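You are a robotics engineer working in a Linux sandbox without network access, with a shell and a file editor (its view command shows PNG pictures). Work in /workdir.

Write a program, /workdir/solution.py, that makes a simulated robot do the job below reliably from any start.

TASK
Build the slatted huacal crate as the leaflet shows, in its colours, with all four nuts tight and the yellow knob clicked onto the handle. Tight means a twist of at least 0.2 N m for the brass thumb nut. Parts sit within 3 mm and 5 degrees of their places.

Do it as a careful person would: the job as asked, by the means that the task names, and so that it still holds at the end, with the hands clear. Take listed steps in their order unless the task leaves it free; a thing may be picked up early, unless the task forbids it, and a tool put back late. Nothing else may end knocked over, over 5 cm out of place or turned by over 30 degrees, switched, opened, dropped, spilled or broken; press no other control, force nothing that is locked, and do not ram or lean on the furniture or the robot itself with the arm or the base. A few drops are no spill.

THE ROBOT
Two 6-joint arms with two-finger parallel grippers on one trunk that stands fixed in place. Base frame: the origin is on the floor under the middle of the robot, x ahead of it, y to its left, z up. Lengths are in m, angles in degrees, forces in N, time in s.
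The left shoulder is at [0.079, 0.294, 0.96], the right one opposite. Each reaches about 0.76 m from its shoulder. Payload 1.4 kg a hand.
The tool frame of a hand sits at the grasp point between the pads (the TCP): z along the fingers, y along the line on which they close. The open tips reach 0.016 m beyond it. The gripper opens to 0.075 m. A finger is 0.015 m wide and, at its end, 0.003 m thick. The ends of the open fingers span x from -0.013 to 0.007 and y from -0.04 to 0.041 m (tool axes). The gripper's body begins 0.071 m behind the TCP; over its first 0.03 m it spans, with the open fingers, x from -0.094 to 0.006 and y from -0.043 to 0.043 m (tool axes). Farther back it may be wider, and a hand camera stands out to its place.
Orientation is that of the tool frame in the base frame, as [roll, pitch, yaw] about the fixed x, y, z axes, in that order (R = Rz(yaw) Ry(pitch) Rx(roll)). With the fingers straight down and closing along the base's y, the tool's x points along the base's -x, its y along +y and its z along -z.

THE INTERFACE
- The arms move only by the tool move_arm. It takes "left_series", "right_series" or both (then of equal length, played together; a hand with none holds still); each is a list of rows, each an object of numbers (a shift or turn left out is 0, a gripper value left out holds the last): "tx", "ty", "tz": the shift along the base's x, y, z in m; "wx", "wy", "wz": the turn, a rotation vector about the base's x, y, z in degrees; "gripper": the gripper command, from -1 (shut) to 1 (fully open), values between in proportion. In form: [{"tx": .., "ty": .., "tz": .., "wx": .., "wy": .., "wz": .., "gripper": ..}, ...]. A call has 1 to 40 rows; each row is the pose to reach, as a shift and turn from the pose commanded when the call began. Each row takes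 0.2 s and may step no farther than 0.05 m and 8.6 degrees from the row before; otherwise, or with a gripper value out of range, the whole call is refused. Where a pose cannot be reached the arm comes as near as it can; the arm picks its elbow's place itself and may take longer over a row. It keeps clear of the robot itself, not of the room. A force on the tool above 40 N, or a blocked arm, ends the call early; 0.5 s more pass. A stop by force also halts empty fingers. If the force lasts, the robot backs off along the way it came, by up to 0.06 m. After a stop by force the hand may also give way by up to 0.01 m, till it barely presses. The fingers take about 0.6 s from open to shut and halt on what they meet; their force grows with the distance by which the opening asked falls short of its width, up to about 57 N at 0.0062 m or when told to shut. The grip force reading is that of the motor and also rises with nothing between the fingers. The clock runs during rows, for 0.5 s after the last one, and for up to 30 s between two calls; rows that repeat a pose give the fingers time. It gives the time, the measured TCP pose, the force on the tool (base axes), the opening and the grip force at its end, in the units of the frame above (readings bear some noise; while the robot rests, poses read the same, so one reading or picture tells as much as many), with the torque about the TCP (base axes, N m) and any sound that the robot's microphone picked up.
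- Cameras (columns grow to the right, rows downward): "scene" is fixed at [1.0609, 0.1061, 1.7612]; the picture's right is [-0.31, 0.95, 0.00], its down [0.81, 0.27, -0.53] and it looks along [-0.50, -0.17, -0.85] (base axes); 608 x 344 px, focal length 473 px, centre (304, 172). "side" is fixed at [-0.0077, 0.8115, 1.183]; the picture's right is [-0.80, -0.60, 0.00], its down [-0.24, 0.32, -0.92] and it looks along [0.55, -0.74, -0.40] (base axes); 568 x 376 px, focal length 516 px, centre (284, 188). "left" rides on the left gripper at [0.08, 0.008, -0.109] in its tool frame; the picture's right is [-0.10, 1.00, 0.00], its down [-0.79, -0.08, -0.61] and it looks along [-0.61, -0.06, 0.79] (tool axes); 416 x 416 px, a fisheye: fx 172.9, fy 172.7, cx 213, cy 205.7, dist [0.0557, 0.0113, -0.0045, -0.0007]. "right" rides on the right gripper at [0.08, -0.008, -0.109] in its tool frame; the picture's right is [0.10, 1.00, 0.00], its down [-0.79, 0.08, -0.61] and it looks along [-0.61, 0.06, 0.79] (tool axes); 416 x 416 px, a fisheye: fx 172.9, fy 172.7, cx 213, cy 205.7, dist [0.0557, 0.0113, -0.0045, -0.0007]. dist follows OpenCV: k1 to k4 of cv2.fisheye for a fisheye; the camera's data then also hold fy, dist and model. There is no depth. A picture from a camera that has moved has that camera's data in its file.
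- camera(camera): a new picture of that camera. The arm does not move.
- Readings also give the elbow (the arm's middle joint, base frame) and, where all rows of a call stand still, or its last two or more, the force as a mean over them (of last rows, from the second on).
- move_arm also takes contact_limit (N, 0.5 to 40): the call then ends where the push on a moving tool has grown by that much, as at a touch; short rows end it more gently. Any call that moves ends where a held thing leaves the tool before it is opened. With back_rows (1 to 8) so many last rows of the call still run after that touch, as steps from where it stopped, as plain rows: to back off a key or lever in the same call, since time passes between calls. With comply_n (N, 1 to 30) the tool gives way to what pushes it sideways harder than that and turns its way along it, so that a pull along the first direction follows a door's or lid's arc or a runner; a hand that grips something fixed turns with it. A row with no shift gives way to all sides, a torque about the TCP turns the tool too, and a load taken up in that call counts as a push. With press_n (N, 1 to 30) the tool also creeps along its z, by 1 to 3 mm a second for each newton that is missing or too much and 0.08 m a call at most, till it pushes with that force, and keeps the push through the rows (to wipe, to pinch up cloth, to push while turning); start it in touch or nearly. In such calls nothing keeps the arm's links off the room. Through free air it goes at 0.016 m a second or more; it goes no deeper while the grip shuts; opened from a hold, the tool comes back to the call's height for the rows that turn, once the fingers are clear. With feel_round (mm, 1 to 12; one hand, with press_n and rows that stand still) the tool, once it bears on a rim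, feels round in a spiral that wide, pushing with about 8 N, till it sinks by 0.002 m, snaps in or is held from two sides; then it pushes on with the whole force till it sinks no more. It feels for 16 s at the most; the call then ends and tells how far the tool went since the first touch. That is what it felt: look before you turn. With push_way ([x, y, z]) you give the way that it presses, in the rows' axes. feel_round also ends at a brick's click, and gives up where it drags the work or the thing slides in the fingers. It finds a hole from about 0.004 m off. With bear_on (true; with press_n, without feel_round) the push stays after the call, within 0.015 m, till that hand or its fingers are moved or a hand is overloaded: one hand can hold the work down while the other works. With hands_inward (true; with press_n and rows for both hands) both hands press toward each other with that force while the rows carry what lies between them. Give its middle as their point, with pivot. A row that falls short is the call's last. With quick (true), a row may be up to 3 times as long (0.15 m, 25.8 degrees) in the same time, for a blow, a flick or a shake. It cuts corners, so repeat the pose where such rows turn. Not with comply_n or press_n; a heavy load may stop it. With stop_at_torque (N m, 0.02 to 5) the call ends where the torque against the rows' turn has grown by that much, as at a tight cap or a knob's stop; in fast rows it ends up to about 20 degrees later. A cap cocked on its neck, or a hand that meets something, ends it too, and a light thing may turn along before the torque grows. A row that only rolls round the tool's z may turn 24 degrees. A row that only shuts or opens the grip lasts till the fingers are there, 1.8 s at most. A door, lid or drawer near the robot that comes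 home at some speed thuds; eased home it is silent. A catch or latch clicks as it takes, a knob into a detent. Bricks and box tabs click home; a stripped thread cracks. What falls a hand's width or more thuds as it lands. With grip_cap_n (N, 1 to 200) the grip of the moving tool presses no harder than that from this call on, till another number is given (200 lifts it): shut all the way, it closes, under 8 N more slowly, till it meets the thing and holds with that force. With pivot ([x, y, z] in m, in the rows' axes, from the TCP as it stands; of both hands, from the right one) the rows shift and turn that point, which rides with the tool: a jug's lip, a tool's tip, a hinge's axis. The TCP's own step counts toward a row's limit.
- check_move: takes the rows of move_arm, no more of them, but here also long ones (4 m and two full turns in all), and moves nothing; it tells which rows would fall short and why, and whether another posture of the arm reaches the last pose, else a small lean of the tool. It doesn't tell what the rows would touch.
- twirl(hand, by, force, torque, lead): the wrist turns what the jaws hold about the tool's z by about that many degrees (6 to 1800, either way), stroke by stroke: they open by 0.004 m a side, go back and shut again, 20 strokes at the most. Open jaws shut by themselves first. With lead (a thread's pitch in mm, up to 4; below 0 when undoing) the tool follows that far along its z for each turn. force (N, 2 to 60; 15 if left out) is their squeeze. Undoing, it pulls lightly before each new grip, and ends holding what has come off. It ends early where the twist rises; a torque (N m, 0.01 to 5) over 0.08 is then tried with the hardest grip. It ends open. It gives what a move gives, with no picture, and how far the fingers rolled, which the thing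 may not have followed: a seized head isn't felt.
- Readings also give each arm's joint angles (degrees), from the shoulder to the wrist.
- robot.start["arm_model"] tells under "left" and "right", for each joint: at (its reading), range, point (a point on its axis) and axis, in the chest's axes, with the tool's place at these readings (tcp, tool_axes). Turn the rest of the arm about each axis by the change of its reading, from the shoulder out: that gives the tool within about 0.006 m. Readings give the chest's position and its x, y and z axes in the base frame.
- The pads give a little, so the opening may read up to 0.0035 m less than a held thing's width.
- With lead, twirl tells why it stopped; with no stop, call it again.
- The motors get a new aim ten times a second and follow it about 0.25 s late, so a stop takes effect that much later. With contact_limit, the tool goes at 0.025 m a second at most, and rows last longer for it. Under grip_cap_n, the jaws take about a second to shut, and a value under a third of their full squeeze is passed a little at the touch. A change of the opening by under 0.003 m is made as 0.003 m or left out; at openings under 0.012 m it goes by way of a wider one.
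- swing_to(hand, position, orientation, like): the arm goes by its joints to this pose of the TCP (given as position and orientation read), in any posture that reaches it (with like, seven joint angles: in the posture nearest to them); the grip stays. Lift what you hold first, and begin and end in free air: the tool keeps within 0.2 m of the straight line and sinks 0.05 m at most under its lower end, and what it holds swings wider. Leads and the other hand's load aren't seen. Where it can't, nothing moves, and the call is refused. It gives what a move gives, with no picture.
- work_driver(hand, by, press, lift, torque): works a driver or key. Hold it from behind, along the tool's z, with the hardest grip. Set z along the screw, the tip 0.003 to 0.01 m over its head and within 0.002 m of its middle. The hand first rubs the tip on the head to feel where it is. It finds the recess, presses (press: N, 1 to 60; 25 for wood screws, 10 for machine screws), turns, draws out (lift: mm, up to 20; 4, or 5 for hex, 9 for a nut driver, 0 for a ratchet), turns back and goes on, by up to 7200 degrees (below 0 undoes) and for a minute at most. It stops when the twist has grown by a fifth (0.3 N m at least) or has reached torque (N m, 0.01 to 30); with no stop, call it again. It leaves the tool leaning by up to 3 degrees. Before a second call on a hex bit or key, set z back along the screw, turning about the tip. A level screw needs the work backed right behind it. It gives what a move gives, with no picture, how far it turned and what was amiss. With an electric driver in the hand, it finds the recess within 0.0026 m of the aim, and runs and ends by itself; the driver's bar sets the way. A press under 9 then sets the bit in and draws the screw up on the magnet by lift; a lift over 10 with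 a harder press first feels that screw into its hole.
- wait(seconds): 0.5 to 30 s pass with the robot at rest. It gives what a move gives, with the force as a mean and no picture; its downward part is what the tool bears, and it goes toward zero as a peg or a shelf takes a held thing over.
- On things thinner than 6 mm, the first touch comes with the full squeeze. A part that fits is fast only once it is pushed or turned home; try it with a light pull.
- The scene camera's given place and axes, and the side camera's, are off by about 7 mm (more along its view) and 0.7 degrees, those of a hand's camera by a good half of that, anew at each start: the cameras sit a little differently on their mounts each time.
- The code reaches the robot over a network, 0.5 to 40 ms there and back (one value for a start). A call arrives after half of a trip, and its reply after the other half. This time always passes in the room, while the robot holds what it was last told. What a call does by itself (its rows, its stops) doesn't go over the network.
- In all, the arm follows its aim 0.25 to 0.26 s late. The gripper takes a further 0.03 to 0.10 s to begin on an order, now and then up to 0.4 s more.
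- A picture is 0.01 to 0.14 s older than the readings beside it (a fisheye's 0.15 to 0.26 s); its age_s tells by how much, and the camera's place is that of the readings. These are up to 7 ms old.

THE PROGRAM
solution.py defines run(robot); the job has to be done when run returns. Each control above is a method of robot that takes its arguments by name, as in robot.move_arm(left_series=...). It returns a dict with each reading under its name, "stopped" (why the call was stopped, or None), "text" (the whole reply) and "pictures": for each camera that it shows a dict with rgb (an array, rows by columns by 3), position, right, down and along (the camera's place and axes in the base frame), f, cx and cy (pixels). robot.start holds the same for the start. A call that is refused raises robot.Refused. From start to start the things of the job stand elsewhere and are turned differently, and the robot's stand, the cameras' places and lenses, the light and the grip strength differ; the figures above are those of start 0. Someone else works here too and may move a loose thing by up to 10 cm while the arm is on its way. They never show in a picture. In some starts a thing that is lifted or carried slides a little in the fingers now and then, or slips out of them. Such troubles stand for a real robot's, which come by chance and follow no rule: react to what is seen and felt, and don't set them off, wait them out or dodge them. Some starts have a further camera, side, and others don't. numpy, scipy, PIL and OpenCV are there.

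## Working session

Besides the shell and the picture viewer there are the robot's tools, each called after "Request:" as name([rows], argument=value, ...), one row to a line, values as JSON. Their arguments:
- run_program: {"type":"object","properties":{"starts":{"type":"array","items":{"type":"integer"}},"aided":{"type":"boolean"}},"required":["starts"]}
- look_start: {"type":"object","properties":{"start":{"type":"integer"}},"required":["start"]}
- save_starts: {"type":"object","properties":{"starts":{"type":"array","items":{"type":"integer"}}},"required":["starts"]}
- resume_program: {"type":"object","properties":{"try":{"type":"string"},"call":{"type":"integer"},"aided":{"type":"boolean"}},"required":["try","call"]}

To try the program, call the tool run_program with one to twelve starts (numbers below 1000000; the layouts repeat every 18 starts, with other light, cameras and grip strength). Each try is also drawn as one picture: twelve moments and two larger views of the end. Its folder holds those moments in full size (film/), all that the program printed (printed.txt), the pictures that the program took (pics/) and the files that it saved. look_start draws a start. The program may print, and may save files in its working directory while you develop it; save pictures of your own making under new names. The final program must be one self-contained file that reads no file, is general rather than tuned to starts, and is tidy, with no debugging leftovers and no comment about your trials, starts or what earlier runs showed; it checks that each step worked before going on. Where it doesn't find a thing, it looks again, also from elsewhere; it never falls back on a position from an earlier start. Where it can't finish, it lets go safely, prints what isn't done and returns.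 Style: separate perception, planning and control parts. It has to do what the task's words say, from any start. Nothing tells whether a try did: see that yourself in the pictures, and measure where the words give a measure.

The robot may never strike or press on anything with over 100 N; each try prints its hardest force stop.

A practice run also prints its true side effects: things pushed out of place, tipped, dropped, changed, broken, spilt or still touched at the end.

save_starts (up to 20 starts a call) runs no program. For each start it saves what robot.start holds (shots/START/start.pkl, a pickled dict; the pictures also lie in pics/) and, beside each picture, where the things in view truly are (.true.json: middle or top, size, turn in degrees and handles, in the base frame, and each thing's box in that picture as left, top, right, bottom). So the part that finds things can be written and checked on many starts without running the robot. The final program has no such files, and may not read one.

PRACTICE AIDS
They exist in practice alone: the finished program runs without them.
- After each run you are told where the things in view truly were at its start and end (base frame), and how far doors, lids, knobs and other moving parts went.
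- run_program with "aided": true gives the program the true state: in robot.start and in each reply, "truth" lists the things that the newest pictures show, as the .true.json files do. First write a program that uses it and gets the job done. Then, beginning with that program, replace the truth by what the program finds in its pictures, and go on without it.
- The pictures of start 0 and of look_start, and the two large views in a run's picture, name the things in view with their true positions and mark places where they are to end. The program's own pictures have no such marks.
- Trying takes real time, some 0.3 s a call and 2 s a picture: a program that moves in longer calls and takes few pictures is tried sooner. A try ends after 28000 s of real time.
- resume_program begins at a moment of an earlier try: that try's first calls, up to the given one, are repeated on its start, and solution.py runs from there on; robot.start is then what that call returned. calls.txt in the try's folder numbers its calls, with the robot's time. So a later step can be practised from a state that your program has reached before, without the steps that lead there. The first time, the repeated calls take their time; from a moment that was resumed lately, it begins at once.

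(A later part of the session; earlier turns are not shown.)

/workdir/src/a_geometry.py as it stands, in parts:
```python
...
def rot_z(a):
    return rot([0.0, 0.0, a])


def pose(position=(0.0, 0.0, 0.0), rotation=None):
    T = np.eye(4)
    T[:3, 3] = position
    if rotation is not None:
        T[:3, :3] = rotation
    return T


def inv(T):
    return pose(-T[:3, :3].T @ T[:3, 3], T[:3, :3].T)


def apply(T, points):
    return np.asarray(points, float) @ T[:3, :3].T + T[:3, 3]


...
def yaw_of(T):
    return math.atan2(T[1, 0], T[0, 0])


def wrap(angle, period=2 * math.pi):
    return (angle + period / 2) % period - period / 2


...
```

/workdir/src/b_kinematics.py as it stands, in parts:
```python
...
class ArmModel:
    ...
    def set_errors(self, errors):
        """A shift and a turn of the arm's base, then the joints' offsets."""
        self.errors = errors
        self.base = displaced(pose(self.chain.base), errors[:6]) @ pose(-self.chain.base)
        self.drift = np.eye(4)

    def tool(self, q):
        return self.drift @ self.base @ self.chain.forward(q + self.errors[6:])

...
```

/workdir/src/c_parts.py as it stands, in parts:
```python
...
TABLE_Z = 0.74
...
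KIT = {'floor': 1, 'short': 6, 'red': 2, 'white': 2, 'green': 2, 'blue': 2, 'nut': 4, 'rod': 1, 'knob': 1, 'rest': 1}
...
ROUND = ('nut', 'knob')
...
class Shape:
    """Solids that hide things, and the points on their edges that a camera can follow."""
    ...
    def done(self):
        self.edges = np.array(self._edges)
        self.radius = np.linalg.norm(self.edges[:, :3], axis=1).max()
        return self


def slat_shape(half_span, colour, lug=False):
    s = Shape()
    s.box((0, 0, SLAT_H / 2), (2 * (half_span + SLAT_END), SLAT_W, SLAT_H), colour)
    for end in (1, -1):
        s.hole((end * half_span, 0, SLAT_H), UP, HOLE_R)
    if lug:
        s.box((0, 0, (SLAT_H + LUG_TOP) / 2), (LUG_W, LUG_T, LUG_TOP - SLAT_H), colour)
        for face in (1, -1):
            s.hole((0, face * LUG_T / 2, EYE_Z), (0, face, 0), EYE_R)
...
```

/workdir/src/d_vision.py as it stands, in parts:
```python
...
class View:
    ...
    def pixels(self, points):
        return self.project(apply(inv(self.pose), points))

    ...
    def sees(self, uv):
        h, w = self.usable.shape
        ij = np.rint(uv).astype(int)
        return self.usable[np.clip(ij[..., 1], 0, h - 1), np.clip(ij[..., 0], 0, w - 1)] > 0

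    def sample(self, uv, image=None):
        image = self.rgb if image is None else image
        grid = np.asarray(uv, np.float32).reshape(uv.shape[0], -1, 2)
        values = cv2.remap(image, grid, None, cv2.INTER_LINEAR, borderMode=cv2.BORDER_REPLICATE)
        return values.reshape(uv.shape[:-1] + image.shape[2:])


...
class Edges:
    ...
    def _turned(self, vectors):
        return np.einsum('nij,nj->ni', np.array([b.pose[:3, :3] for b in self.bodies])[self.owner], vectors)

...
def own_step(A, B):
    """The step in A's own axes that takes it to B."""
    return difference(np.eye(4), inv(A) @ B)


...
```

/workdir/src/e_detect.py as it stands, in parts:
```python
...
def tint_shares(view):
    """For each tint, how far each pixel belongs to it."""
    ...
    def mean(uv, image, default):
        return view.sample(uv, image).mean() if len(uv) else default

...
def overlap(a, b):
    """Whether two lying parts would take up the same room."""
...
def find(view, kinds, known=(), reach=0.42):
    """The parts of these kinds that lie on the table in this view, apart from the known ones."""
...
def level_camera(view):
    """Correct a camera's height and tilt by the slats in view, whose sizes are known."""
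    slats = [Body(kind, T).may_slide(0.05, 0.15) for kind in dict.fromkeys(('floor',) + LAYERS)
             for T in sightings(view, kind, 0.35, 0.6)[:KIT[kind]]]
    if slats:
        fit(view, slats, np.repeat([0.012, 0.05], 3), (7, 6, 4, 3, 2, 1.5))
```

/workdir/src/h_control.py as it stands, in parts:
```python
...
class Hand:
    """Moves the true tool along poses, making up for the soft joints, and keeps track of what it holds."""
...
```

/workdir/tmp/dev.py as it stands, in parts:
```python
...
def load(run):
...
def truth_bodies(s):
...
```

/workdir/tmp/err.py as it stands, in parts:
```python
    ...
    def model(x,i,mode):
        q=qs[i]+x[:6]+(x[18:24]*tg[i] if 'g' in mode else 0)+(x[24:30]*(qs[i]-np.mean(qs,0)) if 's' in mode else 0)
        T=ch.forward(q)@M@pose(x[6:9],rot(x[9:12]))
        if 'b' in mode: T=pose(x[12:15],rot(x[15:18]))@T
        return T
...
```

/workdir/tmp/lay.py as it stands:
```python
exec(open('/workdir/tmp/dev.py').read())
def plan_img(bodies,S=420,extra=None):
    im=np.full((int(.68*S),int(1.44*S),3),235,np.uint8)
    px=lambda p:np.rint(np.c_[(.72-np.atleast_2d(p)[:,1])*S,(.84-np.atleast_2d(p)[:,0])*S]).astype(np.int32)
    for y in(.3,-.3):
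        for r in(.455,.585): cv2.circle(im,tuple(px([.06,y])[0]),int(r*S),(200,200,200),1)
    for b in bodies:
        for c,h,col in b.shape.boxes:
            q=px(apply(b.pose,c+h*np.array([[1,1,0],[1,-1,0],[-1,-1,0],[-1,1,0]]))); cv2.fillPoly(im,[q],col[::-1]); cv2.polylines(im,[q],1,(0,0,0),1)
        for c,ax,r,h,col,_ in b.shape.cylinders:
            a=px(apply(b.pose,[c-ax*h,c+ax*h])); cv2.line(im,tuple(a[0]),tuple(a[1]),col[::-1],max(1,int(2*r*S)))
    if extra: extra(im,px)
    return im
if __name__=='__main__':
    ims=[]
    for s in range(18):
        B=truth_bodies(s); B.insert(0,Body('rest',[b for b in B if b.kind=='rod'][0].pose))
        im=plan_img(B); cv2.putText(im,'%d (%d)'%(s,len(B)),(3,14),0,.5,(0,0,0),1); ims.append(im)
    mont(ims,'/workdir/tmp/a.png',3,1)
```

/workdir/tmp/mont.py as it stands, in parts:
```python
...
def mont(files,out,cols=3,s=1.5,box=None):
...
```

Request:
run_program(starts=[0,1,4,6,9,11,14,15], aided=true)

```text
start 0: the program ran to its end; ended at 38 s after 32 calls; force stops 0; side effects: none; picture: runs/008_start0/film.png
truly, at the start (base frame, m): huacal floor middle [0.626, -0.023, 0.803], turned 158.0 degrees; short slat middle [0.557, -0.194, 0.747], turned -10.0 degrees; short slat middle [0.665, -0.287, 0.747], turned 3.0 degrees; red slat middle [0.585, 0.278, 0.747], turned 2.0 degrees; red slat middle [0.565, 0.115, 0.747], turned 0.0 degrees; short slat middle [0.679, -0.33, 0.747], turned 180.0 degrees; short slat middle [0.6, -0.374, 0.747], turned 0.0 degrees; white slat middle [0.579, 0.165, 0.747], turned 3.0 degrees; white slat middle [0.55, 0.326, 0.747], turned -1.0 degrees; short slat middle [0.423, -0.298, 0.747], turned 178.0 degrees; short slat middle [0.523, -0.511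, 0.747], turned 34.0 degrees; green slat middle [0.562, 0.407, 0.747], turned 3.0 degrees; green slat middle [0.565, 0.221, 0.747], turned 0.0 degrees; blue handle end middle [0.374, -0.446, 0.773], turned -76.0 degrees; blue handle end middle [0.595, -0.601, 0.773], turned 1.0 degrees; wooden handle rod middle [0.413, -0.071, 0.758], turned 168.0 degrees
truly, at the end (base frame, m): huacal floor middle [0.626, -0.023, 0.803], turned 158.0 degrees; short slat middle [0.557, -0.194, 0.747], turned -10.0 degrees; short slat middle [0.665, -0.287, 0.747], turned 3.0 degrees; red slat middle [0.585, 0.278, 0.747], turned 2.0 degrees; red slat middle [0.565, 0.115, 0.747], turned 0.0 degrees; short slat middle [0.679, -0.33, 0.747], turned 180.0 degrees; short slat middle [0.6, -0.374, 0.747], turned 0.0 degrees; white slat middle [0.579, 0.165, 0.747], turned 3.0 degrees; white slat middle [0.55, 0.326, 0.747], turned -1.0 degrees; short slat middle [0.423, -0.298, 0.747], turned 178.0 degrees; short slat middle [0.523, -0.511, 0.747], turned 34.0 degrees; green slat middle [0.562, 0.407, 0.747], turned 3.0 degrees; green slat middle [0.565, 0.221, 0.747], turned 0.0 degrees; blue handle end middle [0.374, -0.446, 0.773], turned -76.0 degrees; blue handle end middle [0.595, -0.601, 0.773], turned 1.0 degrees; wooden handle rod middle [0.413, -0.071, 0.758], turned 168.0 degrees

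start 1: the program ran to its end; ended at 37 s after 32 calls; force stops 0; side effects: none; picture: runs/008_start1/film.png
truly, at the start (base frame, m): huacal floor middle [0.43, -0.036, 0.803], turned -88.0 degrees; short slat middle [0.547, -0.049, 0.747], turned 89.0 degrees; short slat middle [0.527, -0.292, 0.747], turned -6.0 degrees; red slat middle [0.596, 0.294, 0.747], turned -1.0 degrees; red slat middle [0.511, 0.118, 0.747], turned -179.0 degrees; short slat middle [0.515, -0.205, 0.747], turned -24.0 degrees; short slat middle [0.558, -0.47, 0.747], turned 23.0 degrees; white slat middle [0.241, -0.002, 0.747], turned 87.0 degrees; white slat middle [0.346, 0.318, 0.747], turned 7.0 degrees; short slat middle [0.303, -0.457, 0.747], turned -104.0 degrees; short slat middle [0.542, -0.593, 0.747], turned 32.0 degrees; green slat middle [0.515, 0.412, 0.747], turned 4.0 degrees; green slat middle [0.413, 0.236, 0.747], turned -1.0 degrees; blue handle end middle [0.276, -0.273, 0.773], turned 146.0 degrees; blue handle end middle [0.381, -0.306, 0.773], turned -83.0 degrees; wooden handle rod middle [0.309, -0.051, 0.758], turned -180.0 degrees
truly, at the end (base frame, m): huacal floor middle [0.43, -0.036, 0.803], turned -88.0 degrees; short slat middle [0.547, -0.049, 0.747], turned 89.0 degrees; short slat middle [0.527, -0.292, 0.747], turned -6.0 degrees; red slat middle [0.596, 0.294, 0.747], turned -1.0 degrees; red slat middle [0.511, 0.118, 0.747], turned -179.0 degrees; short slat middle [0.515, -0.205, 0.747], turned -24.0 degrees; short slat middle [0.558, -0.47, 0.747], turned 23.0 degrees; white slat middle [0.241, -0.002, 0.747], turned 87.0 degrees; white slat middle [0.346, 0.318, 0.747], turned 7.0 degrees; short slat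 middle [0.303, -0.457, 0.747], turned -104.0 degrees; short slat middle [0.542, -0.593, 0.747], turned 32.0 degrees; green slat middle [0.515, 0.412, 0.747], turned 4.0 degrees; green slat middle [0.413, 0.236, 0.747], turned -1.0 degrees; blue handle end middle [0.276, -0.273, 0.773], turned 146.0 degrees; blue handle end middle [0.381, -0.306, 0.773], turned -83.0 degrees; wooden handle rod middle [0.309, -0.051, 0.758], turned -180.0 degrees

start 4: the program ran to its end; ended at 39 s after 32 calls; force stops 0; side effects: none; picture: runs/008_start4/film.png
truly, at the start (base frame, m): huacal floor middle [0.565, -0.076, 0.803], turned 87.0 degrees; short slat middle [0.524, -0.215, 0.747], turned 2.0 degrees; short slat middle [0.586, -0.303, 0.747], turned 19.0 degrees; red slat middle [0.492, 0.272, 0.747], turned 7.0 degrees; red slat middle [0.44, 0.178, 0.747], turned 1.0 degrees; short slat middle [0.387, -0.417, 0.747], turned -99.0 degrees; short slat middle [0.51, -0.435, 0.747], turned 147.0 degrees; white slat middle [0.672, 0.176, 0.747], turned -103.0 degrees; white slat middle [0.495, 0.335, 0.747], turned 5.0 degrees; short slat middle [0.718, -0.501, 0.747], turned 58.0 degrees; short slat middle [0.367, -0.57, 0.747], turned 47.0 degrees; green slat middle [0.538, 0.475, 0.747], turned -157.0 degrees; green slat middle [0.515, 0.221, 0.747], turned 0.0 degrees; blue handle end middle [0.306, -0.395, 0.773], turned 75.0 degrees; blue handle end middle [0.302, -0.218, 0.773], turned 104.0 degrees; wooden handle rod middle [0.38, -0.109, 0.758], turned -177.0 degrees
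truly, at the end (base frame, m): huacal floor middle [0.565, -0.076, 0.803], turned 87.0 degrees; short slat middle [0.524, -0.215, 0.747], turned 2.0 degrees; short slat middle [0.586, -0.303, 0.747], turned 19.0 degrees; red slat middle [0.492, 0.272, 0.747], turned 7.0 degrees; red slat middle [0.44, 0.178, 0.747], turned 1.0 degrees; short slat middle [0.387, -0.417, 0.747], turned -99.0 degrees; short slat middle [0.51, -0.435, 0.747], turned 147.0 degrees; white slat middle [0.672, 0.176, 0.747], turned -103.0 degrees; white slat middle [0.495, 0.335, 0.747], turned 5.0 degrees; short slat middle [0.718, -0.501, 0.747], turned 58.0 degrees; short slat middle [0.367, -0.57, 0.747], turned 47.0 degrees; green slat middle [0.538, 0.475, 0.747], turned -157.0 degrees; green slat middle [0.515, 0.221, 0.747], turned 0.0 degrees; blue handle end middle [0.306, -0.395, 0.773], turned 75.0 degrees; blue handle end middle [0.302, -0.218, 0.773], turned 104.0 degrees; wooden handle rod middle [0.38, -0.109, 0.758], turned -177.0 degrees

start 6: the program ran to its end; ended at 37 s after 32 calls; force stops 0; side effects: none; picture: runs/008_start6/film.png
truly, at the start (base frame, m): huacal floor middle [0.548, 0.122, 0.803], turned 180.0 degrees; short slat middle [0.578, -0.066, 0.747], turned 34.0 degrees; short slat middle [0.344, -0.322, 0.747], turned 90.0 degrees; red slat middle [0.444, 0.43, 0.747], turned -5.0 degrees; red slat middle [0.528, 0.25, 0.747], turned -12.0 degrees; short slat middle [0.655, -0.183, 0.747], turned -7.0 degrees; short slat middle [0.642, -0.255, 0.747], turned -6.0 degrees; white slat middle [0.569, 0.316, 0.747], turned 1.0 degrees; white slat middle [0.48, 0.484, 0.747], turned -3.0 degrees; short slat middle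 [0.474, -0.427, 0.747], turned 9.0 degrees; short slat middle [0.727, -0.368, 0.747], turned 0.0 degrees; green slat middle [0.662, 0.554, 0.747], turned 169.0 degrees; green slat middle [0.521, 0.372, 0.747], turned -4.0 degrees; blue handle end middle [0.367, -0.135, 0.773], turned -88.0 degrees; blue handle end middle [0.448, -0.046, 0.773], turned 73.0 degrees; wooden handle rod middle [0.36, 0.162, 0.758], turned -177.0 degrees
truly, at the end (base frame, m): huacal floor middle [0.548, 0.122, 0.803], turned 180.0 degrees; short slat middle [0.578, -0.066, 0.747], turned 34.0 degrees; short slat middle [0.344, -0.322, 0.747], turned 90.0 degrees; red slat middle [0.444, 0.43, 0.747], turned -5.0 degrees; red slat middle [0.528, 0.25, 0.747], turned -12.0 degrees; short slat middle [0.655, -0.183, 0.747], turned -7.0 degrees; short slat middle [0.642, -0.255, 0.747], turned -6.0 degrees; white slat middle [0.569, 0.316, 0.747], turned 1.0 degrees; white slat middle [0.48, 0.484, 0.747], turned -3.0 degrees; short slat middle [0.474, -0.427, 0.747], turned 9.0 degrees; short slat middle [0.727, -0.368, 0.747], turned 0.0 degrees; green slat middle [0.662, 0.554, 0.747], turned 169.0 degrees; green slat middle [0.521, 0.372, 0.747], turned -4.0 degrees; blue handle end middle [0.367, -0.135, 0.773], turned -88.0 degrees; blue handle end middle [0.448, -0.046, 0.773], turned 73.0 degrees; wooden handle rod middle [0.36, 0.162, 0.758], turned -177.0 degrees

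start 9: the program ran to its end; ended at 37 s after 32 calls; force stops 0; side effects: none; picture: runs/008_start9/film.png
truly, at the start (base frame, m): huacal floor middle [0.537, -0.002, 0.803], turned 43.0 degrees; short slat middle [0.549, -0.172, 0.747], turned -2.0 degrees; short slat middle [0.554, -0.23, 0.747], turned -2.0 degrees; red slat middle [0.584, 0.317, 0.747], turned 4.0 degrees; red slat middle [0.529, 0.166, 0.747], turned -3.0 degrees; short slat middle [0.557, -0.28, 0.747], turned -3.0 degrees; short slat middle [0.537, -0.329, 0.747], turned 5.0 degrees; white slat middle [0.515, 0.218, 0.747], turned 0.0 degrees; white slat middle [0.545, 0.419, 0.747], turned 5.0 degrees; short slat middle [0.659, -0.413, 0.747], turned -176.0 degrees; short slat middle [0.478, -0.403, 0.747], turned -15.0 degrees; green slat middle [0.572, 0.52, 0.747], turned 162.0 degrees; green slat middle [0.537, 0.265, 0.747], turned 2.0 degrees; blue handle end middle [0.413, -0.257, 0.773], turned -105.0 degrees; blue handle end middle [0.346, -0.216, 0.773], turned 98.0 degrees; wooden handle rod middle [0.356, 0.092, 0.758], turned -172.0 degrees
truly, at the end (base frame, m): huacal floor middle [0.537, -0.002, 0.803], turned 43.0 degrees; short slat middle [0.549, -0.172, 0.747], turned -2.0 degrees; short slat middle [0.554, -0.23, 0.747], turned -2.0 degrees; red slat middle [0.584, 0.317, 0.747], turned 4.0 degrees; red slat middle [0.529, 0.166, 0.747], turned -3.0 degrees; short slat middle [0.557, -0.28, 0.747], turned -3.0 degrees; short slat middle [0.537, -0.329, 0.747], turned 5.0 degrees; white slat middle [0.515, 0.218, 0.747], turned 0.0 degrees; white slat middle [0.545, 0.419, 0.747], turned 5.0 degrees; short slat middle [0.659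, -0.413, 0.747], turned -176.0 degrees; short slat middle [0.478, -0.403, 0.747], turned -15.0 degrees; green slat middle [0.572, 0.52, 0.747], turned 162.0 degrees; green slat middle [0.537, 0.265, 0.747], turned 2.0 degrees; blue handle end middle [0.413, -0.257, 0.773], turned -105.0 degrees; blue handle end middle [0.346, -0.216, 0.773], turned 98.0 degrees; wooden handle rod middle [0.356, 0.092, 0.758], turned -172.0 degrees

start 11: the program ran to its end; ended at 38 s after 32 calls; force stops 0; side effects: none; picture: runs/008_start11/film.png
truly, at the start (base frame, m): huacal floor middle [0.654, 0.134, 0.803], turned 93.0 degrees; short slat middle [0.68, -0.346, 0.747], turned 152.0 degrees; short slat middle [0.684, -0.113, 0.747], turned 7.0 degrees; red slat middle [0.412, 0.558, 0.747], turned 89.0 degrees; red slat middle [0.509, 0.179, 0.747], turned -106.0 degrees; short slat middle [0.6, -0.171, 0.747], turned 0.0 degrees; short slat middle [0.674, -0.237, 0.747], turned -7.0 degrees; white slat middle [0.565, 0.318, 0.747], turned 0.0 degrees; white slat middle [0.659, 0.471, 0.747], turned 5.0 degrees; short slat middle [0.511, -0.393, 0.747], turned 1.0 degrees; short slat middle [0.37, -0.192, 0.747], turned -95.0 degrees; green slat middle [0.565, 0.538, 0.747], turned 4.0 degrees; green slat middle [0.537, 0.375, 0.747], turned -1.0 degrees; blue handle end middle [0.47, -0.063, 0.773], turned -112.0 degrees; blue handle end middle [0.483, -0.229, 0.773], turned 80.0 degrees; wooden handle rod middle [0.379, 0.162, 0.758], turned 156.0 degrees
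truly, at the end (base frame, m): huacal floor middle [0.654, 0.134, 0.803], turned 93.0 degrees; short slat middle [0.68, -0.346, 0.747], turned 152.0 degrees; short slat middle [0.684, -0.113, 0.747], turned 7.0 degrees; red slat middle [0.412, 0.558, 0.747], turned 89.0 degrees; red slat middle [0.509, 0.179, 0.747], turned -106.0 degrees; short slat middle [0.6, -0.171, 0.747], turned 0.0 degrees; short slat middle [0.674, -0.237, 0.747], turned -7.0 degrees; white slat middle [0.565, 0.318, 0.747], turned 0.0 degrees; white slat middle [0.659, 0.471, 0.747], turned 5.0 degrees; short slat middle [0.511, -0.393, 0.747], turned 1.0 degrees; short slat middle [0.37, -0.192, 0.747], turned -95.0 degrees; green slat middle [0.565, 0.538, 0.747], turned 4.0 degrees; green slat middle [0.537, 0.375, 0.747], turned -1.0 degrees; blue handle end middle [0.47, -0.063, 0.773], turned -112.0 degrees; blue handle end middle [0.483, -0.229, 0.773], turned 80.0 degrees; wooden handle rod middle [0.379, 0.162, 0.758], turned 156.0 degrees

start 14: the program ran to its end; ended at 37 s after 32 calls; force stops 0; side effects: none; picture: runs/008_start14/film.png
truly, at the start (base frame, m): huacal floor middle [0.637, -0.163, 0.803], turned -168.0 degrees; short slat middle [0.38, -0.391, 0.747], turned -94.0 degrees; short slat middle [0.603, -0.341, 0.747], turned 1.0 degrees; red slat middle [0.58, 0.216, 0.747], turned 4.0 degrees; red slat middle [0.549, -0.001, 0.747], turned -160.0 degrees; short slat middle [0.713, -0.586, 0.747], turned 128.0 degrees; short slat middle [0.406, -0.57, 0.747], turned -96.0 degrees; white slat middle [0.487, 0.124, 0.747], turned 176.0 degrees; white slat middle [0.518, 0.293, 0.747], turned 177.0 degrees; short slat middle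 [0.694, -0.383, 0.747], turned 1.0 degrees; short slat middle [0.549, -0.452, 0.747], turned -11.0 degrees; green slat middle [0.696, 0.39, 0.747], turned 170.0 degrees; green slat middle [0.565, 0.171, 0.747], turned 0.0 degrees; blue handle end middle [0.43, -0.364, 0.773], turned -87.0 degrees; blue handle end middle [0.479, -0.324, 0.773], turned -86.0 degrees; wooden handle rod middle [0.376, -0.087, 0.758], turned -163.0 degrees
truly, at the end (base frame, m): huacal floor middle [0.637, -0.163, 0.803], turned -168.0 degrees; short slat middle [0.38, -0.391, 0.747], turned -94.0 degrees; short slat middle [0.603, -0.341, 0.747], turned 1.0 degrees; red slat middle [0.58, 0.216, 0.747], turned 4.0 degrees; red slat middle [0.549, -0.001, 0.747], turned -160.0 degrees; short slat middle [0.713, -0.586, 0.747], turned 128.0 degrees; short slat middle [0.406, -0.57, 0.747], turned -96.0 degrees; white slat middle [0.487, 0.124, 0.747], turned 176.0 degrees; white slat middle [0.518, 0.293, 0.747], turned 177.0 degrees; short slat middle [0.694, -0.383, 0.747], turned 1.0 degrees; short slat middle [0.549, -0.452, 0.747], turned -11.0 degrees; green slat middle [0.696, 0.39, 0.747], turned 170.0 degrees; green slat middle [0.565, 0.171, 0.747], turned 0.0 degrees; blue handle end middle [0.43, -0.364, 0.773], turned -87.0 degrees; blue handle end middle [0.479, -0.324, 0.773], turned -86.0 degrees; wooden handle rod middle [0.376, -0.087, 0.758], turned -163.0 degrees

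start 15: the program ran to its end; ended at 37 s after 32 calls; force stops 0; side effects: none; picture: runs/008_start15/film.png
truly, at the start (base frame, m): huacal floor middle [0.536, 0.128, 0.803], turned -90.0 degrees; short slat middle [0.587, -0.046, 0.747], turned -153.0 degrees; short slat middle [0.31, -0.416, 0.747], turned 91.0 degrees; red slat middle [0.551, 0.389, 0.747], turned 18.0 degrees; red slat middle [0.513, 0.268, 0.747], turned 1.0 degrees; short slat middle [0.288, -0.015, 0.747], turned -83.0 degrees; short slat middle [0.46, -0.416, 0.747], turned 162.0 degrees; white slat middle [0.519, 0.312, 0.747], turned -2.0 degrees; white slat middle [0.527, 0.476, 0.747], turned -7.0 degrees; short slat middle [0.656, -0.264, 0.747], turned -27.0 degrees; short slat middle [0.52, -0.258, 0.747], turned -103.0 degrees; green slat middle [0.52, 0.536, 0.747], turned -1.0 degrees; green slat middle [0.265, 0.394, 0.747], turned -92.0 degrees; blue handle end middle [0.456, -0.221, 0.773], turned -82.0 degrees; blue handle end middle [0.4, -0.167, 0.773], turned -87.0 degrees; wooden handle rod middle [0.382, 0.067, 0.758], turned -157.0 degrees
truly, at the end (base frame, m): huacal floor middle [0.536, 0.128, 0.803], turned -90.0 degrees; short slat middle [0.587, -0.046, 0.747], turned -153.0 degrees; short slat middle [0.31, -0.416, 0.747], turned 91.0 degrees; red slat middle [0.551, 0.389, 0.747], turned 18.0 degrees; red slat middle [0.513, 0.268, 0.747], turned 1.0 degrees; short slat middle [0.288, -0.015, 0.747], turned -83.0 degrees; short slat middle [0.46, -0.416, 0.747], turned 162.0 degrees; white slat middle [0.519, 0.312, 0.747], turned -2.0 degrees; white slat middle [0.527, 0.476, 0.747], turned -7.0 degrees; short slat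 middle [0.656, -0.264, 0.747], turned -27.0 degrees; short slat middle [0.52, -0.258, 0.747], turned -103.0 degrees; green slat middle [0.52, 0.536, 0.747], turned -1.0 degrees; green slat middle [0.265, 0.394, 0.747], turned -92.0 degrees; blue handle end middle [0.456, -0.221, 0.773], turned -82.0 degrees; blue handle end middle [0.4, -0.167, 0.773], turned -87.0 degrees; wooden handle rod middle [0.382, 0.067, 0.758], turned -157.0 degrees
```

```bash
cd /workdir && python - <<'EOF'
p='/workdir/src/c_parts.py'; s=open(p).read()
s=s.replace('''        self.radius = np.linalg.norm(self.edges[:, :3], axis=1).max()
        return self
''','''        self.radius = np.linalg.norm(self.edges[:, :3], axis=1).max()
        return self

    def joined(self, other, T):
        """This shape and another one that is set square to it."""
        s, R = Shape(), np.rint(T[:3, :3])
        s.boxes = self.boxes + [(apply(T, c), np.abs(R) @ half, paint) for c, half, paint in other.boxes]
        s.cylinders = self.cylinders + [(apply(T, c), R @ axis, *more) for c, axis, *more in other.cylinders]
        s.holes = self.holes + [(apply(T, c), R @ axis, radius) for c, axis, radius in other.holes]
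        s._edges = self._edges + [[*apply(T, e[:3]), *(e[3:12].reshape(3, 3) @ R.T).ravel(), e[12]] for e in other.edges]
        return s.done()
''')
open(p,'w').write(s)
EOF
cat > src/f_world.py <<'EOF'


# --------------------------------------------------------------------------------------
# Perception: calibration and the map of the table
# --------------------------------------------------------------------------------------

MAP_CELL, MAP_CORNER, MAP_SIZE = 0.002, np.array([0.0, -0.9]), (480, 900)


def cells(points):
    """Rows and columns of the map under these points."""
    ij = np.rint((np.asarray(points)[..., :2] - MAP_CORNER) / MAP_CELL).astype(int)
    return np.clip(ij[..., 0], 0, MAP_SIZE[0] - 1), np.clip(ij[..., 1], 0, MAP_SIZE[1] - 1)


def disc(radius):
    n = round(radius / MAP_CELL)
    return (np.hypot(*np.mgrid[-n:n + 1, -n:n + 1]) < n + 0.5).astype(np.uint8)


def draw_heights(heights, body):
    """Raise a map of heights over the table to the body's top."""
    corners = np.array([(x, y, z) for x in (1, -1) for y in (1, -1) for z in (1, -1)])
    ring = np.arange(12) * math.pi / 6
    solids = [centre + half * corners for centre, half, _ in body.shape.boxes]
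    for centre, axis, radius, half, *_ in body.shape.cylinders:
        u = np.roll(np.abs(axis), 1)
        rim = centre + radius * (np.outer(np.cos(ring), u) + np.outer(np.sin(ring), np.cross(axis, u)))
        solids.append(np.vstack([rim + half * axis, rim - half * axis]))
    for solid in solids:
        points = apply(body.pose, solid)
        i, j = cells(points)
        window = heights[i.min():i.max() + 1, j.min():j.max() + 1]
        patch = np.zeros(window.shape, np.float32)
        outline = cv2.convexHull(np.column_stack([j - j.min(), i - i.min()]).astype(np.int32))
        np.maximum(window, cv2.fillConvexPoly(patch, outline, float(points[:, 2].max() - TABLE_Z)), out=window)
    return heights


def height_map(bodies):
    heights = np.zeros(MAP_SIZE, np.float32)
    for body in bodies:
        draw_heights(heights, body)
    return heights


class Shot:
    """A survey picture, the arm's joints when it was taken, and the parts found in it."""

    def __init__(self, hand):
        self.hand, self.joints, self.view, self.found = hand, hand.joints, hand.view(), []

    def expected(self):
        return self.hand.model.tool(self.joints) @ self.hand.mount

    def correction(self):
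        return self.expected() @ inv(self.view.pose)

    def adopt_calibration(self):
        """Slide the camera and what it shows over the table to where the arm's model has them."""
        S = self.correction()
        centre = self.view.pose[:3, 3]
        slide = pose(apply(S, centre) * (1, 1, 0), rot_z(yaw_of(S))) @ pose(-centre * (1, 1, 0))
        for thing in [self.view] + self.found:
            thing.pose = slide @ thing.pose


def same_part(a, b, distance):
    turn = wrap(yaw_of(a.pose) - yaw_of(b.pose), math.pi)
    return a.kind == b.kind and np.linalg.norm(a.position - b.position) < distance and (a.kind in ROUND or abs(turn) < 0.2)


def calibrate(hands, shots, gate):
    """Find the arms' errors from the cameras' heights and tilts, and from parts seen in two shots."""
    pairs = [(i, j, a.position, b.position) for i, one in enumerate(shots) for j, other in enumerate(shots[:i])
             for a in one.found for b in other.found if same_part(a, b, 0.12 if KIT[a.kind] == 1 else gate)]
    first, second, a, b = (np.array(column) for column in zip(*pairs)) if pairs else [np.zeros((0, 3), int)] * 4
    eyes = np.array([shot.view.pose[:, 3] for shot in shots])
    doubts = np.tile(np.repeat([0.004, 0.006, 0.035], (3, 3, 6)), len(hands))

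    def misfit(errors):
        for hand, own in zip(hands, errors.reshape(-1, 12)):
            hand.model.set_errors(own.copy())
        S = np.array([shot.correction() for shot in shots])
        level = np.r_[((S[:, 2] * eyes).sum(1) - eyes[:, 2]) / 0.0015, S[:, 2, :2].ravel() / 0.004]
        if not pairs:
            return np.r_[level, errors / doubts]
        apart = np.einsum('nij,nj->ni', S[first, :2, :3], a) - np.einsum('nij,nj->ni', S[second, :2, :3], b)
        return np.r_[level, (apart + S[first, :2, 3] - S[second, :2, 3]).ravel() / 0.003, errors / doubts]

    start = np.concatenate([hand.model.errors for hand in hands])
    misfit(least_squares(misfit, start, loss='soft_l1', x_scale=doubts, ftol=1e-3, max_nfev=25).x)
    for shot in shots:
        shot.adopt_calibration()


def merge_findings(shots, known=()):
    """One body for each part: the nearest sighting of those that most shots agree on."""
    sighted = sorted(((np.linalg.norm(body.position - shot.view.pose[:3, 3]), body) for shot in shots for body in shot.found),
                     key=lambda pair: pair[0])
    groups = []
    for distance, body in sighted:
        group = next((g for g in groups if same_part(g[0], body, 0.015)), None)
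        if group is None:
            groups.append([body, 1 / distance])
        else:
            group[1] += 1 / distance
    bodies = list(known)
    for body, _ in sorted(groups, key=lambda g: (g[0].kind not in ('floor', 'rod'), -g[1])):
        if sum(b.kind == body.kind for b in bodies) < KIT[body.kind] and not any(overlap(body, b) for b in bodies):
            bodies.append(body)
    return bodies[len(known):]


def table_maps(views, bodies):
    """Where the table is, and where something stands on it that is no part of the kit."""
    step = 3
    i, j = np.mgrid[:MAP_SIZE[0]:step, :MAP_SIZE[1]:step] + (step - 1) / 2
    points = np.stack([i * MAP_CELL + MAP_CORNER[0], j * MAP_CELL + MAP_CORNER[1], np.full(i.shape, TABLE_Z)], -1)
    bare = np.zeros(i.shape, np.uint8)
    for view in views:
        uv = view.pixels(points)
        near = np.linalg.norm(points - view.pose[:3, 3], axis=-1) < 0.55
        bare |= near & view.sees(uv) & (view.sample(uv, tint_shares(view)['table']) > 0.7)
    bare = cv2.resize(cv2.morphologyEx(bare, cv2.MORPH_OPEN, np.ones((3, 3))), MAP_SIZE[::-1], interpolation=cv2.INTER_NEAREST)
    table = cv2.fillConvexPoly(np.zeros_like(bare), cv2.convexHull(cv2.findNonZero(bare)), 1)
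    parts = cv2.dilate((height_map(bodies) > 0).astype(np.uint8), disc(0.012))
    return table > 0, cv2.morphologyEx(table & ~(bare | parts) & 1, cv2.MORPH_OPEN, disc(0.02)) > 0
EOF
cat > tmp/fake.py <<'EOF'
class Replay:
    """feeds recorded replies to Hand objects"""
    def __init__(s,L): s.L=L; s.start=L[0][3]; s.pic=None
    def camera(s,camera): return s.pic
def shots_of(run,limit=99):
    L=load(run); R=Replay(L); H={k:Hand(R,k) for k in('left','right')}; shots=[]
    for n,name,kw,r in L[1:]:
        if name=='camera' and len(shots)<limit:
            h=H[kw['camera']]; h.reading=r['last']; R.pic=r; shots.append(Shot(h))
    return list(H.values()),shots,L
EOF
cat > tmp/t5.py <<'EOF'
exec(open('/workdir/tmp/dev.py').read()); exec(open('/workdir/tmp/fake.py').read()); exec(open('/workdir/tmp/lay.py').read().split("if __name__")[0].split('\n',1)[1])
import collections; ims=[]; OUT={}
for s in map(int,sys.argv[1:]):
    H,shots,L=shots_of(f'008_start{s}'); t=time.time()
    for sh in shots: level_camera(sh.view)
    calibrate(H,shots,0); t1=time.time()
    for sh in shots: sh.view.pose=sh.expected(); level_camera(sh.view); sh.found=find(sh.view,KIT)
    t2=time.time()
    for g in (0,.015,.008): calibrate(H,shots,g)
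    t3=time.time(); B=merge_findings(shots); table,other=table_maps([sh.view for sh in shots],B)
    Tb=truth_bodies(s); pr=[(min((x for x in Tb if x.kind==b.kind),key=lambda x:np.linalg.norm(x.position-b.position)).position,b.position) for b in B if any(x.kind==b.kind for x in Tb)]
    P,Q=np.array(pr).transpose(1,0,2)[...,:2]; M=cv2.estimateAffinePartial2D(Q*1000,P*1000)[0]; res=np.linalg.norm(Q*1000@M[:,:2].T+M[:,2]-P*1000,axis=1)
    C=collections.Counter(b.kind for b in B); lv=np.array([own_step(sh.expected(),sh.view.pose) for sh in shots])
    print(s,'t %.1f %.1f %.1f %.1f'%(t1-t,t2-t1,t3-t2,time.time()-t3),'missing',{k:KIT[k]-C[k] for k in KIT if C[k]!=KIT[k]},'abs %.1f res max %.1f scale %.4f'%(np.linalg.norm(P-Q,axis=1).mean()*1e3,res.max(),np.hypot(*M[0,:2])),'level mm %.1f deg %.2f'%(np.abs(lv[:,:3]).max()*1e3,np.degrees(np.abs(lv[:,3:]).max())),
      'seen',{k:min(sum(any(same_part(b,f,.015) for f in sh.found) for sh in shots) for b in B if b.kind==k) for k in C if k not in('red','green','white')},'false',[f.kind for sh in shots for f in sh.found if not any(same_part(b,f,.015) for b in B)])
    im=np.zeros(MAP_SIZE+(3,),np.uint8); im[table]=(120,130,100); im[other]=(0,0,200); h=height_map(B); im[h>0]=np.clip(150+h[h>0]*1500,0,255)[:,None]
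    ims.append(im[::-1,::-1].copy()); OUT[s]=dict(bodies=[(b.kind,b.pose) for b in B],table=table,other=other,errors=[h.model.errors for h in H])
mont(ims,'/workdir/tmp/a.png',2,.8); pickle.dump(OUT,open('/workdir/tmp/scenes.pkl','wb'))
EOF
python tmp/t5.py 0 1 4 6 9 11 14 15
```

```text
0 t 3.1 11.3 0.8 0.2 missing {} abs 11.4 res max 3.5 scale 1.0025 level mm 5.4 deg 1.38 seen {'floor': 6, 'rod': 5, 'short': 3, 'nut': 2, 'knob': 4, 'rest': 4, 'blue': 3} false ['short', 'rod', 'red', 'green', 'red', 'nut', 'white', 'nut', 'nut', 'white', 'short', 'short']
1 t 3.1 9.8 0.7 0.2 missing {} abs 10.8 res max 2.2 scale 1.0000 level mm 2.5 deg 0.44 seen {'rod': 5, 'floor': 3, 'nut': 3, 'short': 2, 'knob': 4, 'rest': 3, 'blue': 2} false ['short', 'short', 'short', 'red', 'short', 'short', 'short', 'short', 'short', 'short']
4 t 3.7 10.5 0.7 0.2 missing {} abs 13.9 res max 4.6 scale 0.9932 level mm 7.1 deg 1.44 seen {'rod': 6, 'floor': 5, 'short': 2, 'nut': 4, 'rest': 4, 'blue': 3, 'knob': 3} false ['white', 'green', 'white', 'rest', 'short']
6 t 3.0 12.0 0.8 0.2 missing {} abs 11.2 res max 8.0 scale 0.9986 level mm 6.8 deg 5.73 seen {'floor': 4, 'rod': 3, 'knob': 5, 'short': 3, 'blue': 3, 'nut': 1, 'rest': 3} false ['red', 'green', 'short', 'white', 'white', 'red', 'short', 'green', 'white', 'red', 'red', 'short', 'nut', 'nut', 'nut', 'rod', 'nut']
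9 t 3.1 10.7 0.7 0.2 missing {} abs 6.6 res max 5.4 scale 0.9959 level mm 3.8 deg 2.41 seen {'floor': 4, 'rod': 3, 'short': 4, 'nut': 2, 'knob': 3, 'rest': 3, 'blue': 2} false ['white', 'green', 'red', 'red', 'nut', 'nut', 'nut', 'nut', 'white', 'white', 'short', 'short', 'short']
11 t 3.0 11.5 0.7 0.2 missing {} abs 10.5 res max 10.8 scale 0.9963 level mm 9.3 deg 1.42 seen {'floor': 5, 'rod': 2, 'blue': 4, 'short': 4, 'knob': 4, 'nut': 2, 'rest': 2} false ['white', 'short', 'rod', 'short', 'short', 'short', 'short']
14 t 2.8 9.9 1.1 0.2 missing {} abs 28.9 res max 6.5 scale 0.9975 level mm 20.3 deg 2.37 seen {'floor': 4, 'rod': 4, 'short': 1, 'nut': 2, 'blue': 2, 'knob': 3, 'rest': 2} false ['red', 'short', 'rest', 'green', 'red', 'white', 'nut', 'nut', 'nut', 'white', 'short', 'rod', 'nut', 'floor']
15 t 3.4 11.5 0.7 0.2 missing {} abs 10.8 res max 21.0 scale 0.9995 level mm 10.1 deg 1.42 seen {'rod': 5, 'floor': 4, 'short': 2, 'blue': 3, 'knob': 4, 'nut': 2, 'rest': 3} false ['white', 'rod', 'short', 'short', 'short', 'short', 'short', 'short', 'short', 'rod']
```

View /workdir/tmp/a.png

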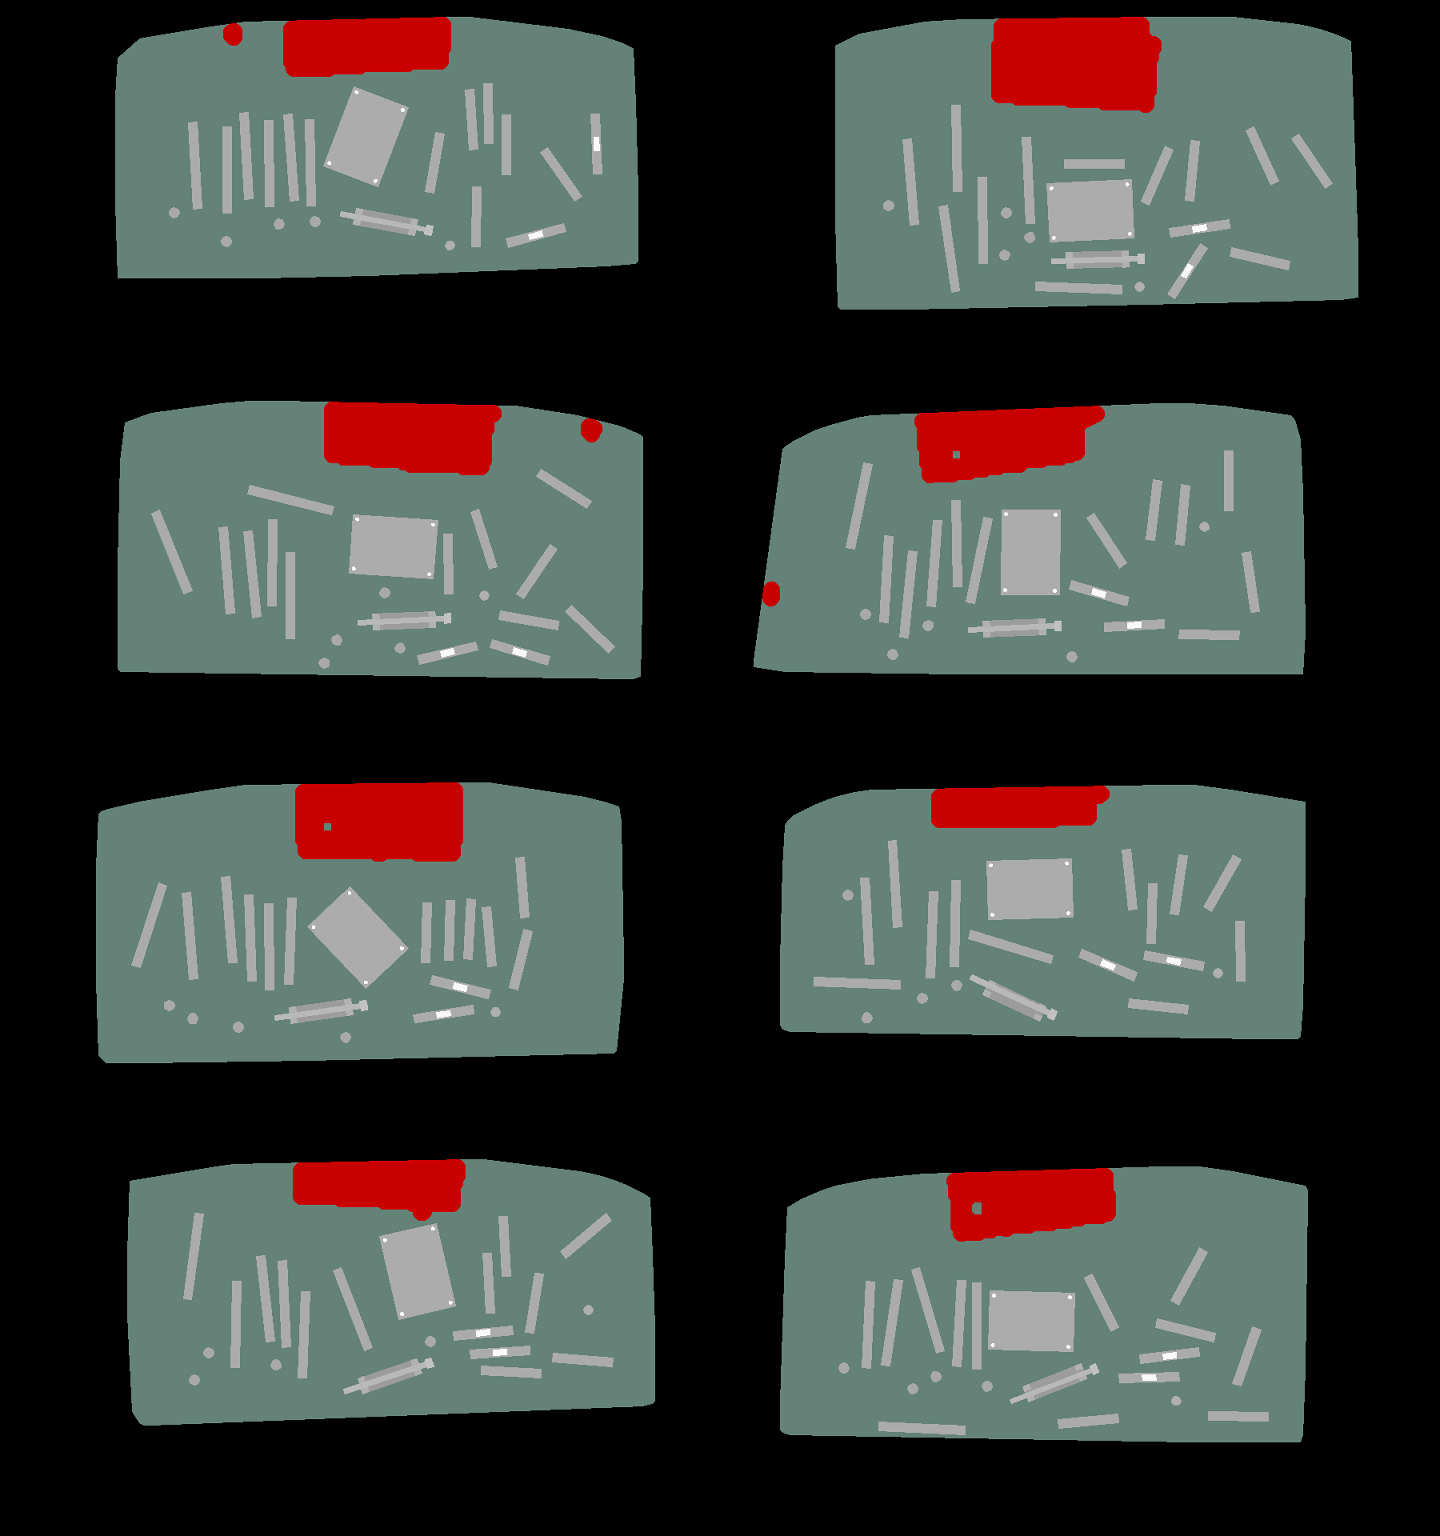

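```bash
cd /workdir && cat > tmp/t6.py <<'EOF'
exec(open('/workdir/tmp/dev.py').read()); exec(open('/workdir/tmp/fake.py').read())
for s in map(int,sys.argv[1:]):
    H,shots,L=shots_of(f'008_start{s}')
    def show(tag):
        print(s,tag,'dq',[np.degrees(h.model.errors[6:]).round(1) for h in H])
        S=[sh.correction() for sh in shots]
        print('   dz',np.array([apply(c,sh.view.pose[:3,3])[2]-sh.view.pose[2,3] for c,sh in zip(S,shots)]).round(3)*1e3); print('   tilt',np.degrees([np.hypot(*c[2,:2]) for c in S]).round(1))
    for sh in shots: level_camera(sh.view)
    show('raw'); calibrate(H,shots,0); show('cal')
    for k in range(2):
        for sh in shots: sh.view.pose=sh.expected(); level_camera(sh.view)
        calibrate(H,shots,0); show('cal%d'%k)
    print('   n',[len(find(sh.view,KIT)) for sh in shots])
EOF
python tmp/t6.py 6 14 15
```

```text
6 raw dq [array([0., 0., 0., 0., 0., 0.]), array([0., 0., 0., 0., 0., 0.])]
   dz [ 2. -1. 16.  0. -6. -7. -4.  1.  6. -1. -1. -3. -4. -3.]
   tilt [2.6 2.8 2.7 2.9 3.7 3.4 3.1 3.  1.8 5.1 4.9 3.4 2.6 2.6]
6 cal dq [array([-0. ,  0.7,  0.2,  1.6, -2.6, -2. ]), array([ 0. ,  0.9,  0.7,  1.4,  1.6, -4.1])]
   dz [ 0. -1. 15.  0. -1. -1.  0.  1.  7. -1. -0. -0. -1. -0.]
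   tilt [0.5 0.4 4.1 0.3 0.1 0.1 0.2 0.2 2.9 0.5 0.4 0.  0.2 0.1]
6 cal0 dq [array([-0. , -0.6,  1.7,  1.4, -2.5, -1.6]), array([ 0. ,  0.2,  0.9,  1.7,  1.8, -4.5])]
   dz [-0.  1. -2.  1. -1. -2.  9. -1. -1. -1.  1.  1.  0.  0.]
   tilt [0.4 0.4 2.3 0.2 0.1 0.1 8.  1.2 0.3 0.1 0.2 0.2 0.3 0.3]
6 cal1 dq [array([-0. , -0.2,  1.3,  1.4, -2.6, -2.1]), array([ 0. ,  0.2,  1. ,  1.7,  1.8, -4.5])]
   dz [-0. -0.  0.  0. -1. -2.  6. -1. -1. -1.  1.  0.  0.  0.]
   tilt [0.5 0.6 2.2 0.3 0.1 0.1 7.6 1.2 0.2 0.2 0.2 0.2 0.4 0.3]
   n [9, 4, 5, 7, 7, 12, 10, 5, 5, 5, 10, 5, 8, 2]
14 raw dq [array([0., 0., 0., 0., 0., 0.]), array([0., 0., 0., 0., 0., 0.])]
   dz [-24.  -2.  -2.   0.  -4. -16.   3.   2. -15.  -3.   2. -28.   3.   3.]
   tilt [1.2 2.1 2.6 2.2 1.7 0.7 0.9 6.4 2.4 5.7 5.9 4.8 6.1 5.7]
14 cal dq [array([-0. ,  0.3, -0.7, -0.6, -1.1, -1.4]), array([ 0. , -0.3, -1.3, -4.2, -0.8,  1.3])]
   dz [-24.  -1.   1.   3.   0. -13.   3.   2. -10.   1.   3. -29.   0.  -1.]
   tilt [2.1 1.1 1.  0.7 0.2 1.  0.9 0.5 3.7 0.3 0.4 6.  0.7 0. ]
14 cal0 dq [array([-0. , -0. , -0.9, -1.5, -1.4, -2.4]), array([-0. ,  1.7, -2.7, -4.5,  0.1,  2.3])]
   dz [ -0.  19.  -1.   1.  -2.  -2.   2.   1.  -1.   1.   1. -11.   1.  -1.]
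   tilt [1.3 2.  0.2 0.2 0.5 0.3 1.8 0.3 0.  0.1 0.1 2.4 0.5 0.2]
14 cal1 dq [array([ 0. , -0.6, -0.4, -1.8, -1.5, -2.2]), array([-0. ,  1.7, -2.8, -4.4,  0.1,  2.3])]
   dz [  1.  17.  -2.   1.  -1.  -7.   1.   1.  -1.   1.   1. -11.   1.  -1.]
   tilt [1.6 2.2 0.3 0.2 0.4 0.7 1.3 0.3 0.  0.1 0.1 2.5 0.5 0.3]
   n [4, 2, 4, 8, 8, 8, 7, 7, 5, 5, 9, 6, 9, 9]
15 raw dq [array([0., 0., 0., 0., 0., 0.]), array([0., 0., 0., 0., 0., 0.])]
   dz [  5.   2.   1.   0.  -6.  -1.  -3.   2. -12.   2.   4.   1.   1.  -0.]
   tilt [2.9 2.7 3.4 4.2 4.  3.4 4.  0.6 2.3 1.2 1.2 1.  1.4 2.3]
15 cal dq [array([ 0.1,  1.7, -0.8, -0.4, -3.5,  1.2]), array([-0. ,  0.1,  0.5,  0.4, -0.5, -1.9])]
   dz [  0.  -0.   0.   0.  -1.   3.  -2.   2. -13.   0.   3.  -1.  -0.  -0.]
   tilt [0.2 0.2 0.6 0.4 0.1 0.6 3.2 0.5 1.4 0.4 0.  0.5 1.  1.6]
15 cal0 dq [array([ 0.1,  0.8,  0.2, -0.6, -3.4,  1. ]), array([-0. , -0.2,  0.6,  0.4, -0.4, -1.6])]
   dz [ -1.   1.  -2.   1.  -1.   3.  -0.   2. -13.   0.   2.  -1.   0.  -0.]
   tilt [0.2 0.4 1.2 0.5 0.2 0.5 0.4 0.5 1.5 0.4 0.1 0.4 1.2 1.8]
15 cal1 dq [array([ 0.1,  1.1, -0. , -0.6, -3.4,  1. ]), array([-0. , -0.2,  0.6,  0.4, -0.3, -1.5])]
   dz [ -1.   0.  -0.   0.  -1.   3.  -0.   3. -13.   0.   2.  -1.   0.  -0.]
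   tilt [0.2 0.4 1.3 0.5 0.2 0.4 0.4 0.6 1.5 0.4 0.1 0.4 1.2 1.8]
   n [9, 3, 4, 6, 5, 12, 12, 4, 1, 3, 9, 7, 9, 7]
```

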